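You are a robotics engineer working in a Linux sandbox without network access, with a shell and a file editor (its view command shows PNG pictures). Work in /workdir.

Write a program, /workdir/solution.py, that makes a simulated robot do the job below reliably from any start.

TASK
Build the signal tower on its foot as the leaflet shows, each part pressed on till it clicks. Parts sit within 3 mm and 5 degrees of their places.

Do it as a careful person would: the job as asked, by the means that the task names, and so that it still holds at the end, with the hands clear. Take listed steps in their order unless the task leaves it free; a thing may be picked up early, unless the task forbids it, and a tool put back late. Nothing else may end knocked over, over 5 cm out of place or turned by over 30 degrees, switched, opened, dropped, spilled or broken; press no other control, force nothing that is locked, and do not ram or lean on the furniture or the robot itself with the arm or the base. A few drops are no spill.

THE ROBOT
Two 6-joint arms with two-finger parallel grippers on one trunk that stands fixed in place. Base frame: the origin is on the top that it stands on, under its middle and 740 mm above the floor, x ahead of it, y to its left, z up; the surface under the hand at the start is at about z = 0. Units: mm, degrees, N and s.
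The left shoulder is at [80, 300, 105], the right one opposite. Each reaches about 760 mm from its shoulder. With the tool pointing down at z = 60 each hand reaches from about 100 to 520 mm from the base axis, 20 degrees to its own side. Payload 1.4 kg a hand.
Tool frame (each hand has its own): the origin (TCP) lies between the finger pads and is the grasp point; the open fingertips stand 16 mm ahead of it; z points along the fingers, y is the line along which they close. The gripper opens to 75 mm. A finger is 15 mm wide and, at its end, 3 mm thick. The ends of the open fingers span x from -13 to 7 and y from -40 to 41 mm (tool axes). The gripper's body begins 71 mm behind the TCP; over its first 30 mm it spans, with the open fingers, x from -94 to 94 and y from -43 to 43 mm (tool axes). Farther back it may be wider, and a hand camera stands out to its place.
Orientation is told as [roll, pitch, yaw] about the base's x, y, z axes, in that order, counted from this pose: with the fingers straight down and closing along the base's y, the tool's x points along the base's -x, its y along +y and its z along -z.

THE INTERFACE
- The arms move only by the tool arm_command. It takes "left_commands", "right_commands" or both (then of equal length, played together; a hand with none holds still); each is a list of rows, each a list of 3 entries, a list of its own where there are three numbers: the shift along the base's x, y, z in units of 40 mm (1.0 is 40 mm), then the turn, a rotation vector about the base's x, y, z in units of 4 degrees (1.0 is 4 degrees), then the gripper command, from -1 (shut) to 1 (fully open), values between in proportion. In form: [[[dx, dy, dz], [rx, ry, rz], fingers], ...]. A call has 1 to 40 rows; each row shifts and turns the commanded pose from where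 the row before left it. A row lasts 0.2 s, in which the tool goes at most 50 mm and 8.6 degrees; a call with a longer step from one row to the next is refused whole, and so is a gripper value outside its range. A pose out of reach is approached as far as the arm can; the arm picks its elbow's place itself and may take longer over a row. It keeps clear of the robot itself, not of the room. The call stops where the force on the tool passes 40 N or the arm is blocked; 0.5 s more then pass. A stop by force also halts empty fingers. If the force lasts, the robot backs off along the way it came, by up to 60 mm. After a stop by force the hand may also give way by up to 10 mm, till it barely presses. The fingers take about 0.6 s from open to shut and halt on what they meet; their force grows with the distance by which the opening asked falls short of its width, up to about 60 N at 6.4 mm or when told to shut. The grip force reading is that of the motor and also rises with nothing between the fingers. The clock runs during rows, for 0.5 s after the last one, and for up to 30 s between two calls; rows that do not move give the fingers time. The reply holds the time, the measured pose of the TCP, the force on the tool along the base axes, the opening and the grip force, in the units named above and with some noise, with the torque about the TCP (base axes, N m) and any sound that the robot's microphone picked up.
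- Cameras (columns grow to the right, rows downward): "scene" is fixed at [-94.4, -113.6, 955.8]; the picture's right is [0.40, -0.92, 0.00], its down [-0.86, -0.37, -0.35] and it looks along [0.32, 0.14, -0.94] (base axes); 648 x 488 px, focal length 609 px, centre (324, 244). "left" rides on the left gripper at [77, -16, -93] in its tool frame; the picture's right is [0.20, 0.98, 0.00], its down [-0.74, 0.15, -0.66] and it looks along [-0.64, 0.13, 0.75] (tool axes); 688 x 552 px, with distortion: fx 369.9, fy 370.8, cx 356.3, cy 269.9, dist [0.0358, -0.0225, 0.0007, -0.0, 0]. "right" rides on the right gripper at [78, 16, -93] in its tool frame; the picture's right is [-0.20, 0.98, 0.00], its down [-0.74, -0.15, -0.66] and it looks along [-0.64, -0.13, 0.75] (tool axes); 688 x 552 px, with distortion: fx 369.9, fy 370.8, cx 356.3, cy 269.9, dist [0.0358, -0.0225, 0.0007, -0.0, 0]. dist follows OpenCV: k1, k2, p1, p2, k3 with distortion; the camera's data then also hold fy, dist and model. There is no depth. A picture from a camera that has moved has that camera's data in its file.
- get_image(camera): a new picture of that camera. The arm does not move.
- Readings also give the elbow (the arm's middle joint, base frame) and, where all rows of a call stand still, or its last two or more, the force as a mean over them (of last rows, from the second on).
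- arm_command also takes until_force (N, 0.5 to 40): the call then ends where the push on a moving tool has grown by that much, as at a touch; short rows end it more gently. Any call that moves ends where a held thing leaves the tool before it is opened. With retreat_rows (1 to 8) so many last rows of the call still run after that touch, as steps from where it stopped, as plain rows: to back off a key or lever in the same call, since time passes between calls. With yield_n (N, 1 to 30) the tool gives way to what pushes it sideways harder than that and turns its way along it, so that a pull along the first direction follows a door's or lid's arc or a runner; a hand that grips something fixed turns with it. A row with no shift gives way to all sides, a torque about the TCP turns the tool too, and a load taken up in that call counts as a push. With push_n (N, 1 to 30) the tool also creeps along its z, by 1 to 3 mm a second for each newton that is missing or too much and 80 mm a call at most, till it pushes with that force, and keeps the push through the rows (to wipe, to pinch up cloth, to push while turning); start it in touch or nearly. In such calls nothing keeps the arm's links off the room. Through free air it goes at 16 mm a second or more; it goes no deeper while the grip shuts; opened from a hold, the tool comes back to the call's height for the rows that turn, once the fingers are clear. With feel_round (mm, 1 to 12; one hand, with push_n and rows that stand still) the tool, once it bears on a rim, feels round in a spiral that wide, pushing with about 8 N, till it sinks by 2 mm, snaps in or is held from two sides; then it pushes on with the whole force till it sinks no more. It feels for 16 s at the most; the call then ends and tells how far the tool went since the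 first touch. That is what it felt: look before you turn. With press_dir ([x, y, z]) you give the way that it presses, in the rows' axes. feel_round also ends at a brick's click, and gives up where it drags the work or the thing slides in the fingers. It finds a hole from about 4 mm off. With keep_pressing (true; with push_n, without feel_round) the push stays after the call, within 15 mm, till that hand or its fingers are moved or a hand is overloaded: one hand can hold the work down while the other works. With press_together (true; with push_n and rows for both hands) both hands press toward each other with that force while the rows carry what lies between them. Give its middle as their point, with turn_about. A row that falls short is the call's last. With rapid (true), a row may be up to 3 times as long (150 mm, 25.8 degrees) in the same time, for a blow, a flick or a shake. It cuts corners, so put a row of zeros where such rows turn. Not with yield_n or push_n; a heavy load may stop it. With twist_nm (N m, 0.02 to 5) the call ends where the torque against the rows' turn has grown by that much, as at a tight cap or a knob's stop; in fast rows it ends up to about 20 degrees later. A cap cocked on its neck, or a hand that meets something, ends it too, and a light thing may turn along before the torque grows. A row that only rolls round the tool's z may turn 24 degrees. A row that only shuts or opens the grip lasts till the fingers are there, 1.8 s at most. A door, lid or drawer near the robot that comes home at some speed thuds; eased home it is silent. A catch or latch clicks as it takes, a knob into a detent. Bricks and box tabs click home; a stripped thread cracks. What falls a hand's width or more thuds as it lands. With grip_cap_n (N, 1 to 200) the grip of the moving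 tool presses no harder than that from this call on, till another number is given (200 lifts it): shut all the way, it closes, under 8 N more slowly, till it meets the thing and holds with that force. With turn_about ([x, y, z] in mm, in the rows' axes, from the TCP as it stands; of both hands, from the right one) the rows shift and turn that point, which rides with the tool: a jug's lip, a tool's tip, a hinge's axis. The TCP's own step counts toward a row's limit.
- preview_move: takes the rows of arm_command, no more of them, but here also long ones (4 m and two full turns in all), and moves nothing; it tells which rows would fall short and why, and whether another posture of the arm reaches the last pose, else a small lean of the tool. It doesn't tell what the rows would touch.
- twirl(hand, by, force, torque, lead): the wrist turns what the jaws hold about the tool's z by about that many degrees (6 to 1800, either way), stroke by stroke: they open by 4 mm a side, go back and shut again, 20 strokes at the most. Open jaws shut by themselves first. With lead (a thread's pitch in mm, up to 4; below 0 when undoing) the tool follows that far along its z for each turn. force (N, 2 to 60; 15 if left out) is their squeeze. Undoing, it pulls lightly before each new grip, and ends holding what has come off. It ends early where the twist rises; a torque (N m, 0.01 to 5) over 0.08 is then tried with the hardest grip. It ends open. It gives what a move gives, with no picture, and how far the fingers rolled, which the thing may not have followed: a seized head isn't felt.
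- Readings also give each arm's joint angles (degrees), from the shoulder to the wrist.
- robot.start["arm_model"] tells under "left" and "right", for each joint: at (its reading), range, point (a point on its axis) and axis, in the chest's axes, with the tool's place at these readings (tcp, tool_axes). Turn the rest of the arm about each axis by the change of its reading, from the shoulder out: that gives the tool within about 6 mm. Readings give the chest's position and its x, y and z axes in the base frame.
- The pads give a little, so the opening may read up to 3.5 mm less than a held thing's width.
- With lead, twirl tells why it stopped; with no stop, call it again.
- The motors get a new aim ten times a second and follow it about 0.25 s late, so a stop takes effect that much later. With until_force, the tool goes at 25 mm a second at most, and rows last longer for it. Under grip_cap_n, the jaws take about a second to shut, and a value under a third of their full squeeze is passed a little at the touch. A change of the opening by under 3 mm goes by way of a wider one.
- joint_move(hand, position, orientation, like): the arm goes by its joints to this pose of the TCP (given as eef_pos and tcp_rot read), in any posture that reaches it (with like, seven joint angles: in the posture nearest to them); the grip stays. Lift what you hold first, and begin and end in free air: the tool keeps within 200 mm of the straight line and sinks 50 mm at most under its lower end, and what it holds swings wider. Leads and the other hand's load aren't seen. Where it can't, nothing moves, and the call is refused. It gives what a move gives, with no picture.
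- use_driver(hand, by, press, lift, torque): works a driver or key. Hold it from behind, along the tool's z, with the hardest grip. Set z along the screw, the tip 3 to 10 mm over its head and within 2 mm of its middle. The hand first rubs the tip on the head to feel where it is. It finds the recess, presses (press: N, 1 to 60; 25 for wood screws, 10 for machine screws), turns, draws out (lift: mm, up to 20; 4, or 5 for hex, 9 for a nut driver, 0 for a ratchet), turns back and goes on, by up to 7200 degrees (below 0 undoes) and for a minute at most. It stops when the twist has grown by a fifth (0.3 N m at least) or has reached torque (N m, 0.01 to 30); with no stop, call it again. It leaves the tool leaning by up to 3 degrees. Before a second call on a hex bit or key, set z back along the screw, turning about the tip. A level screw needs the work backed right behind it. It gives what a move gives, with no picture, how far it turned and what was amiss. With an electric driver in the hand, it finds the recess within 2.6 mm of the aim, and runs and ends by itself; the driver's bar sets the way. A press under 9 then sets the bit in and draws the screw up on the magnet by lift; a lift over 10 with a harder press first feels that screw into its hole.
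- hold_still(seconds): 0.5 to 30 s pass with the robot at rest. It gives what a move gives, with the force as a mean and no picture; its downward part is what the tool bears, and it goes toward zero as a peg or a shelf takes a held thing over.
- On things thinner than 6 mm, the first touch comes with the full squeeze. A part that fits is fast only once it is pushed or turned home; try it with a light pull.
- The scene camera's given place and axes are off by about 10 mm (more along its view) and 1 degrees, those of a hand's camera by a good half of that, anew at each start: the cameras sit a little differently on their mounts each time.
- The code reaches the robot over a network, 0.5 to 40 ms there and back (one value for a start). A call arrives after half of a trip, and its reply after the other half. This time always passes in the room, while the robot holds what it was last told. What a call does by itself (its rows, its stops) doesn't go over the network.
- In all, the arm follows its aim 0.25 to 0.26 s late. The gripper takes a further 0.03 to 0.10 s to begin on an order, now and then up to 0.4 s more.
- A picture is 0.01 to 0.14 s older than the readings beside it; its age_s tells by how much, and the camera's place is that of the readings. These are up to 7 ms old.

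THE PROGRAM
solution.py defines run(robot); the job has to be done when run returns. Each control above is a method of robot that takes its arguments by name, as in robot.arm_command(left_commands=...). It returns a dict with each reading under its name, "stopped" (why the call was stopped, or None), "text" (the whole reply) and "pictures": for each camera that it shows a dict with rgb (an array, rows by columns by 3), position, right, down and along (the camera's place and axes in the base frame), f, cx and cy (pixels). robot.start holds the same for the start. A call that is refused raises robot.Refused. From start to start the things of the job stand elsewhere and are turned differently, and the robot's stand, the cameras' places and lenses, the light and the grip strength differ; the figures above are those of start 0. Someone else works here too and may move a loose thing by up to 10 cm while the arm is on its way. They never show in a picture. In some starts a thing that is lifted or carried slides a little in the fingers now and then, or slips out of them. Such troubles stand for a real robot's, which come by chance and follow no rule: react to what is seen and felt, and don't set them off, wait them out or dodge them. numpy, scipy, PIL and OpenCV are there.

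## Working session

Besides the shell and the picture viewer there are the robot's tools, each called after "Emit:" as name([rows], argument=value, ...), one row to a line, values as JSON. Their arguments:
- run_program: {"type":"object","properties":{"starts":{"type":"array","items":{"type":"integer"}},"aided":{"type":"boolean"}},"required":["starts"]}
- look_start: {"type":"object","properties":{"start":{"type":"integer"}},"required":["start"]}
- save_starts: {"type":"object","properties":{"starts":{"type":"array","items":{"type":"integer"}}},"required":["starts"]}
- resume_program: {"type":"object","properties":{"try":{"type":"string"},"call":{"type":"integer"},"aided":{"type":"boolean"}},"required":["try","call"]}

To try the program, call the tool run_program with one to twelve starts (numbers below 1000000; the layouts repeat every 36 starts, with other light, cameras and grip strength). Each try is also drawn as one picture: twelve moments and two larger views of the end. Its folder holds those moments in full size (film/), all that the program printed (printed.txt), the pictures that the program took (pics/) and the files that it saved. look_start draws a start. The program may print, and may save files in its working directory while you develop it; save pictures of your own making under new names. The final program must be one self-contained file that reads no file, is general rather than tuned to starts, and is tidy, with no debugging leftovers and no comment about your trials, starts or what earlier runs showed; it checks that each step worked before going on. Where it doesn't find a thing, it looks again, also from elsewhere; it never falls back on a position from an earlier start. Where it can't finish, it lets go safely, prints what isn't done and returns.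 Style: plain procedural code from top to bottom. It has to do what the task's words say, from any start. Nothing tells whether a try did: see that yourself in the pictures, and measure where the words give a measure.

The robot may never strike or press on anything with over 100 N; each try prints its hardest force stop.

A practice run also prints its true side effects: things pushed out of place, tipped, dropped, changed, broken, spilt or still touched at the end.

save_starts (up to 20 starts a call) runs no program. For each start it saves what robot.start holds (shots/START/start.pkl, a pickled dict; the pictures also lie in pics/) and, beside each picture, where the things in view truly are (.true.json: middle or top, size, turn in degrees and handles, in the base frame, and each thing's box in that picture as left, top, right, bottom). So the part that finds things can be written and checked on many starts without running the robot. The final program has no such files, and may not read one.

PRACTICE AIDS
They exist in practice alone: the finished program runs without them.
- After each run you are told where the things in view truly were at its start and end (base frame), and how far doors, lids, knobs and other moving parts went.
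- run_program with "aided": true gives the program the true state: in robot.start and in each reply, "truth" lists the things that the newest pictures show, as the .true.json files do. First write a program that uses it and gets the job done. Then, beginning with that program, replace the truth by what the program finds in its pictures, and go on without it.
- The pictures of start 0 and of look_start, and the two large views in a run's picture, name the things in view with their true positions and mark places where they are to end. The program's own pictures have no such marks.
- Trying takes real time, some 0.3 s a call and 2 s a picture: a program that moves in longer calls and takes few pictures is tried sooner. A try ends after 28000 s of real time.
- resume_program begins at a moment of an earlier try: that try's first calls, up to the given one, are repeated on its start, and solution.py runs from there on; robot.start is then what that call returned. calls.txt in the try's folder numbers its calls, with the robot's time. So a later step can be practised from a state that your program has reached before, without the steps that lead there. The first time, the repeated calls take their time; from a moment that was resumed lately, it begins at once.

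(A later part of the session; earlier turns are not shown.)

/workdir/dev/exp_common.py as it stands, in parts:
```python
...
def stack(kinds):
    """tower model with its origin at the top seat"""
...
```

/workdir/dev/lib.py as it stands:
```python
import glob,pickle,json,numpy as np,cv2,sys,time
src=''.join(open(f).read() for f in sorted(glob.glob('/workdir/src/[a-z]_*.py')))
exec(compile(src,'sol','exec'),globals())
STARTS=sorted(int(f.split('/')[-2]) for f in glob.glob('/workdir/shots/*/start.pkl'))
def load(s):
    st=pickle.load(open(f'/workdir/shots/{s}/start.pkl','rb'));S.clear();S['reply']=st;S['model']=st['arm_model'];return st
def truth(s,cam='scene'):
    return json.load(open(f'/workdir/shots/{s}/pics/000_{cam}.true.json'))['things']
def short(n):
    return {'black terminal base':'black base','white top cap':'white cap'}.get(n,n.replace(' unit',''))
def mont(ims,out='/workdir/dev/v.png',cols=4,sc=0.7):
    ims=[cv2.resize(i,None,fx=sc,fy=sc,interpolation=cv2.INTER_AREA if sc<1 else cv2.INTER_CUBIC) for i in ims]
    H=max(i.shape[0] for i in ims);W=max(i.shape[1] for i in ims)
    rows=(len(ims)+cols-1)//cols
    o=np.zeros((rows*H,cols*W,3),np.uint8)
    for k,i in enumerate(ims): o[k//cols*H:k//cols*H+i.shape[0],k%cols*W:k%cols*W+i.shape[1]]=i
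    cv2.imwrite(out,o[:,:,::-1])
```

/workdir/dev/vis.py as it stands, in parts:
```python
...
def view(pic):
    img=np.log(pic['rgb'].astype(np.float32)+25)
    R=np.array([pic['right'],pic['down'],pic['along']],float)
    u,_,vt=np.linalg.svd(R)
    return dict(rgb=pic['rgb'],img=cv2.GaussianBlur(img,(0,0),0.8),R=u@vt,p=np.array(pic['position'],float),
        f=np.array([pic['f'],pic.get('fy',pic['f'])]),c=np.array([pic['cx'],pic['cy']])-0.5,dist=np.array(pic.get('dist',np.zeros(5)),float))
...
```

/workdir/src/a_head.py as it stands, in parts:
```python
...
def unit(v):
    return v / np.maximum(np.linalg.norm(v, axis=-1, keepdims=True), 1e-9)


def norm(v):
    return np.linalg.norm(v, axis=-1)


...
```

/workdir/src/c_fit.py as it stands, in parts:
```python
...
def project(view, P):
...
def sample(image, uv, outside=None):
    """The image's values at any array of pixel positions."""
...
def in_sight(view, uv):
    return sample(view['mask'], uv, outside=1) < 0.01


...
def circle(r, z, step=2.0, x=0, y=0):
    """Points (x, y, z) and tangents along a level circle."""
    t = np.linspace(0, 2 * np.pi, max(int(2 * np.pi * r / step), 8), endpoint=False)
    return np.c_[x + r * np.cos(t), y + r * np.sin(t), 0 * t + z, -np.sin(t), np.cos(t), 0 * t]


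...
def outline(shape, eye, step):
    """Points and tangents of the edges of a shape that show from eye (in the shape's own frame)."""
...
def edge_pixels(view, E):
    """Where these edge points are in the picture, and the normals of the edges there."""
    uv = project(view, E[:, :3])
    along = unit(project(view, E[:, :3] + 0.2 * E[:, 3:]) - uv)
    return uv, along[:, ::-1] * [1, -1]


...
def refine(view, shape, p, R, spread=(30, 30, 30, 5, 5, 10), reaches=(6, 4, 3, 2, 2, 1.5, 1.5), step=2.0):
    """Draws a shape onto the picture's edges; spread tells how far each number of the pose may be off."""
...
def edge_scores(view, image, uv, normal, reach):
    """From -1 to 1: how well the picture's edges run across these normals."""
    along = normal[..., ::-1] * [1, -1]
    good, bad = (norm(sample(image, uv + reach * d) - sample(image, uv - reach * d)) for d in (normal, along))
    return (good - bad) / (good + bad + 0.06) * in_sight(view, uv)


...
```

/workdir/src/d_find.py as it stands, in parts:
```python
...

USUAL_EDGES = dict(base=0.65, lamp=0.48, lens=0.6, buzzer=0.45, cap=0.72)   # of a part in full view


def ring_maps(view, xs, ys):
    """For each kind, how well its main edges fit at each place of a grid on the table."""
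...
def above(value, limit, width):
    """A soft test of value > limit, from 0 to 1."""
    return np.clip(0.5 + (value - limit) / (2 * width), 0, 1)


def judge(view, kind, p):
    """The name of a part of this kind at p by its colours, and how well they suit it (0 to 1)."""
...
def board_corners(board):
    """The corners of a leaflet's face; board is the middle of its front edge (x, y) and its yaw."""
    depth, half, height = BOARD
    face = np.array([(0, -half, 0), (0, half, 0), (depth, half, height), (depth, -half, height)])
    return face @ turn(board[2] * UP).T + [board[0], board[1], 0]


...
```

```bash
cd /workdir; grep -h -o "heard.*" runs/0*/printed.txt | sort | uniq -c | sort -rn | head; grep -h -i "stopped\|out of reach\|would" runs/0*/printed.txt | cut -c1-330 | sort -u | head -12; cat src/d_find.py | sed -n 25,100p
```

```text
      2 heard: snap, pop
      2 heard: snap stopped in row 5 (right hand): it sank and bears again, or is held from two sides; the commanded pose is now the measured one
      2 heard: snap
      2 heard: pop
1.4081950187683105 dict_keys(['stopped', 'text', 'taken', 'truth', 'pictures']) taken [{'name': 'black terminal base', 'centre': [217.0, 301.0, 15.0], 'size': [50.0, 50.0, 29.0], 'yaw': 153.0, 'tilt': 0, 'foot_top_z': [0.0, 29.0]}, {'name': 'green lamp unit', 'centre': [173.0, -179.0, 19.0], 'size': [50.0, 50.0, 38.0], 'yaw': 8.
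dict_keys(['stopped', 'text', 'time_s', 'left_eef_pos', 'left_tcp_rot', 'left_force', 'left_moment', 'left_finger_gap', 'left_grasp_force', 'left_joint angles', 'left_elbow', 'right_eef_pos', 'right_tcp_rot', 'right_force', 'right_moment', 'right_finger_gap', 'right_grasp_force', 'right_joint angles', 'right_elbow', 'chest posit
go [ 173. -179.   60.] 35.1 [170.6, -179.0, 73.5] [0.4, -11.5, 46.9] F [2.1, 0.9, 1.7] gap 74.9 0.1  right hand out of reach, approached as far as the arm can: row 3 (row 3: the arm would meet the robot's body; short by 5.0 mm and 3.0 degrees)
go [ 85. 126.  60.] 65.7 [178.7, 247.8, 93.0] [-2.8, -6.2, -24.3] F [1.5, 0.4, 1.0] gap 74.9 0.1  left hand out of reach, approached as far as the arm can: row 1 (row 1: the arm would meet the robot's body; short by 16.0 mm and 6.0 degrees)
go [ 85. 126.  90.] 66.6 [175.6, 244.8, 93.3] [-2.8, -6.1, -26.2] F [1.8, 0.2, 1.6] gap 74.9 0.0  left hand out of reach, approached as far as the arm can: row 1 (row 1: the arm would meet the robot's body; short by 11.0 mm and 4.0 degrees)
go [ 85. 126. 100.] 64.9 [178.7, 247.9, 93.0] [-2.7, -6.2, -24.3] F [1.5, -0.1, 0.3] gap 74.9 0.0  left hand out of reach, approached as far as the arm can: row 5 (row 5: the arm would meet the robot's body; short by 5.0 mm and 2.0 degrees)
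go [217. 301.  60.] 61.9 [220.4, 299.9, 100.2] [0.0, -19.3, 0.2] F [0.2, 0.3, -0.3] gap 74.9 0.0  left hand out of reach, approached as far as the arm can: row 1 (row 1: the arm would meet the robot's body; short by 19.0 mm and 0.0 degrees)
go [217. 301. 100.] 61.1 [220.3, 300.1, 100.2] [0.0, -19.3, 0.3] F [-0.9, -0.3, -0.3] gap 74.9 0.0  left hand out of reach, approached as far as the arm can: row 7 (row 7: the arm would meet the robot's body; short by 5.0 mm and 0.0 degrees)
go [274.  72.  90.] 38.5 [271.9, 66.3, 91.6] [-0.4, -0.7, 59.5] F [-3.3, -5.2, -2.1] gap 74.9 0.1  right hand out of reach, approached as far as the arm can: row 9 (row 9: joint 4 at its end (1 is at the shoulder); short by 6.0 mm and 1.0 degrees)
rel [0 0 0] {'push_n': 10, 'feel_round': 4, 'press_dir': [0, 0, -1]} 156.6 [269.5, -68.4, 98.5] [0.6, -19.6, 47.2] F [0.0, 0.4, 2.2] gap 48.6 49.8 stopped in row 5 (right hand): it sank and bears again, or is held from two sides; the commanded pose is now the measured one the right tool went since the first touch: [-0.2, -0.4, -
rel [0 0 0] {'push_n': 10, 'feel_round': 4, 'press_dir': [0, 0, -1]} 24.4 [266.3, -69.7, 59.9] [-0.1, -24.7, 46.6] F [1.2, 1.5, 2.9] gap 48.2 50.0 stopped in row 5 (right hand): it sank and bears again, or is held from two sides; the commanded pose is now the measured one the right tool went since the first touch: [0.1, 0.5, -0.
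rel [0 0 0] {} 60.1 [268.4, -71.9, 56.6] [-0.2, -31.0, 53.7] F [0.2, -0.4, 0.7] gap 74.9 0.1  right hand out of reach, approached as far as the arm can: row 1 (row 1: the arm can't take that pose from this posture; short by 0.0 mm and 5.0 degrees)


def above(value, limit, width):
    """A soft test of value > limit, from 0 to 1."""
    return np.clip(0.5 + (value - limit) / (2 * width), 0, 1)


def judge(view, kind, p):
    """The name of a part of this kind at p by its colours, and how well they suit it (0 to 1)."""
    eye, top, height = view['p'] - p, KINDS[kind]['solids'][0][2], KINDS[kind]['height']

    def colours(*rings, near_side=False):
        P = np.vstack([circle(r, z)[:, :3] for r, z in rings])
        if near_side:
            P = P[unit(P[:, :2]) @ unit(eye[:2]) > 0.2]
        uv = project(view, P + p)
        return sample(view['image'], uv)[in_sight(view, uv)]

    table = colours((35, 0), (41, 0), near_side=True)
    skin = np.vstack([colours((22.5, top), (18, top + 4)), colours((25, top / 3), (25, top / 1.5), near_side=True)])
    middle, band = colours((3, height)), colours((10, height))
    if min(len(table), len(skin), len(middle), len(band)) < 5:
        return None, 0
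    skin, middle, band = (c - np.median(table, 0) for c in (skin, middle, band))
    light, middle_light, band_light = (np.median(c.mean(1)) for c in (skin, middle, band))
    tint = np.median(skin[np.argsort(np.ptp(skin, axis=1))[-len(skin) // 3:]], 0)
    vivid, middle_vivid = np.ptp(tint), np.ptp(np.median(middle, 0))
    if kind == 'base':
        return 'black base', above(-light, 0.3, 0.1) * above(0.45, vivid, 0.1) * above(band_light - light, 0.2, 0.1)
    if kind == 'buzzer':
        return 'grey buzzer', above(0.16, vivid, 0.05) * above(0.03, light, 0.04) * above(0.17, abs(middle_light + 0.03), 0.06)
    if kind == 'cap':
        return 'white cap', above(0.16, vivid, 0.05) * above(middle_light, 0.15, 0.06)
    hues = {'red': (2, -1, -1), 'yellow': (1.3, 0.7, -2), 'green': (-1.6, 1.9, -0.3)}
    colour = max(hues, key=lambda hue: unit(np.array(hues[hue])) @ tint)
    filled = above(middle_vivid / (vivid + 1e-6), 0.45, 0.15) * above(middle_light - light, -0.1, 0.1)
    if kind == 'lamp':
        return colour + ' lamp', above(vivid, 0.22, 0.08) * filled
    return colour + ' lens', above(vivid, 0.14, 0.06) * (1 - filled) * above(-middle_light, 0.2, 0.1)


def find_parts(view, low, high):
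    """The upright parts that a view shows between two corners of the table: name -> (score, place)."""
    xs, ys = np.arange(low[0], high[0], 2.0), np.arange(low[1], high[1], 2.0)
    grid = np.stack(np.meshgrid(xs, ys, 0, indexing='ij'), -1)[:, :, 0]
    maps = ring_maps(view, xs, ys)
    maps['buzzer'] = maps['base']
    peaks, found = np.max(list(maps.values()), 0), {}
    for _ in range(16):
        if peaks.max() < 0.3:
            break
        distance = norm(grid - grid.reshape(-1, 3)[peaks.argmax()])
        peaks[distance < 48] = 0
        readings = [(0, None, None)]
        for kind, scores in maps.items():
            p = grid[distance < 30][scores[distance < 30].argmax()]
            p = refine(view, KINDS[kind], p, np.eye(3), (10, 10, 1, 0.3, 0.3, 1), (2, 1.5, 1.5), 3.0)['p']
            name, suits = judge(view, kind, p)
            if suits > 0:
                uv, normal = edge_pixels(view, outline(KINDS[kind], view['p'] - p, 2.0) + np.r_[p, 0, 0, 0])
                reach = max(1, 0.7 * view['f'][0] / norm(p - view['p']))
                edges = edge_scores(view, view['image'], uv, normal, reach).mean() / USUAL_EDGES[kind]
                readings.append((suits * edges, name, p))
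        score, name, p = max(readings, key=lambda reading: reading[0])
        if score > found.get(name, (0.5,))[0]:
            found[name] = score, p * [1, 1, 0]
    return found


def board_corners(board):
    """The corners of a leaflet's face; board is the middle of its front edge (x, y) and its yaw."""
    depth, half, height = BOARD
    face = np.array([(0, -half, 0), (0, half, 0), (depth, half, height), (depth, -half, height)])
    return face @ turn(board[2] * UP).T + [board[0], board[1], 0]
```

```bash
cd /workdir; python3 - <<'E'
s=open('src/d_find.py').read()
a=s.index("def judge(");b=s.index("def board_corners(")
s=s[:a]+'''def judge(view, kind, p):
    """How well the colours suit each part of this kind standing at p: name -> 0 to 1."""
    eye, top, height = view['p'] - p, KINDS[kind]['solids'][0][2], KINDS[kind]['height']

    def colours(*rings, near_side=False):
        P = np.vstack([circle(r, z)[:, :3] for r, z in rings])
        if near_side:
            P = P[unit(P[:, :2]) @ unit(eye[:2]) > 0.2]
        uv = project(view, P + p)
        return sample(view['image'], uv)[in_sight(view, uv)]

    table = colours((35, 0), (41, 0), near_side=True)
    skin = np.vstack([colours((22.5, top), (18, top + 4)), colours((25, top / 3), (25, top / 1.5), near_side=True)])
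    middle, band = colours((3, height - 1)), colours((10, height - 1))
    if min(len(table), len(skin), len(middle), len(band)) < 5:
        return {}
    table, skin, middle, band = (c - np.median(table, 0) for c in (table, skin, middle, band))
    light, middle_light, band_light = (np.median(c.mean(1)) for c in (skin, middle, band))
    if kind == 'base':
        return {'black base': above(-light, 0.3, 0.1) * above(0.25, np.ptp(np.median(skin, 0)), 0.08)
                * above(band_light - light, 0.2, 0.1)}
    if kind in ('buzzer', 'cap'):
        red, _, blue = np.median(band, 0)
        grey = above(0.16, np.ptp(np.median(band, 0)), 0.05) * above(0.14, np.median(np.abs(table)), 0.05)
        white = above(band_light + 2 * (red - blue), 0.11, 0.05)
        if kind == 'cap':
            return {'white cap': grey * white}
        return {'grey buzzer': grey * (1 - white) * above(0.03, light, 0.04) * above(band_light, -0.25, 0.08)}
    tint = np.median(skin[np.argsort(np.ptp(skin, axis=1))[-len(skin) // 3:]], 0)
    vivid = np.ptp(tint)
    filled = above(np.ptp(np.median(middle, 0)) / (vivid + 0.05), 0.45, 0.15) * above(middle_light - light, -0.1, 0.1)
    form = filled if kind == 'lamp' else (1 - filled) * above(-middle_light, 0.2, 0.1)
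    glare = 0.8 * above(light, 0.1, 0.05) * above(0.2, vivid, 0.05) * (kind == 'lens')   # hides a lens's colour
    hue = max(HUES, key=lambda colour: unit(np.array(HUES[colour])) @ tint)
    return {f'{colour} {kind}': form * (max(glare + 0.05 * (colour == hue), above(vivid, 0.2, 0.08) * (colour == hue)))
            for colour in HUES}


def find_parts(view, low, high):
    """The upright parts that a view shows between two corners of the table: name -> (score, place)."""
    xs, ys = np.arange(low[0], high[0], 2.0), np.arange(low[1], high[1], 2.0)
    grid = np.stack(np.meshgrid(xs, ys, 0, indexing='ij'), -1)[:, :, 0]
    maps = ring_maps(view, xs, ys)
    maps['buzzer'] = maps['base']
    peaks, readings, found = np.max(list(maps.values()), 0), [], {}
    for _ in range(16):
        if peaks.max() < 0.3:
            break
        distance = norm(grid - grid.reshape(-1, 3)[peaks.argmax()])
        peaks[distance < 48] = 0
        for kind, scores in maps.items():
            p = grid[distance < 30][scores[distance < 30].argmax()]
            p = refine(view, KINDS[kind], p, np.eye(3), (10, 10, 1, 0.3, 0.3, 1), (2, 1.5, 1.5), 3.0)['p']
            uv, normal = edge_pixels(view, outline(KINDS[kind], view['p'] - p, 2.0) + np.r_[p, 0, 0, 0])
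            reach = max(1, 0.7 * view['f'][0] / norm(p - view['p']))
            edges = edge_scores(view, view['image'], uv, normal, reach).mean() / USUAL_EDGES[kind]
            readings += [(suits * edges, name, p * [1, 1, 0]) for name, suits in judge(view, kind, p).items()]
    for score, name, p in sorted(readings, key=lambda reading: -reading[0]):
        if score > 0.55 and name not in found and all(norm(p - other) > 48 for _, other in found.values()):
            found[name] = score, p
    return found


'''+s[b:]
s=s.replace("   # of a part in full view\n","   # of a part in full view\nHUES = dict(red=(2, -1, -1), yellow=(1.3, 0.7, -2), green=(-1.6, 1.9, -0.3))\n")
open('src/d_find.py','w').write(s)
E
export OMP_NUM_THREADS=1 OPENBLAS_NUM_THREADS=1; (python3 dev/t6.py 0 > /tmp/a0 & python3 dev/t6.py 1 > /tmp/a1; wait); python3 -c "
exec(open('/workdir/dev/lib.py').read())
mont(pickle.load(open('/tmp/o0','rb'))+pickle.load(open('/tmp/o1','rb')),cols=10,sc=.8)"
```

```text
(no output)
```

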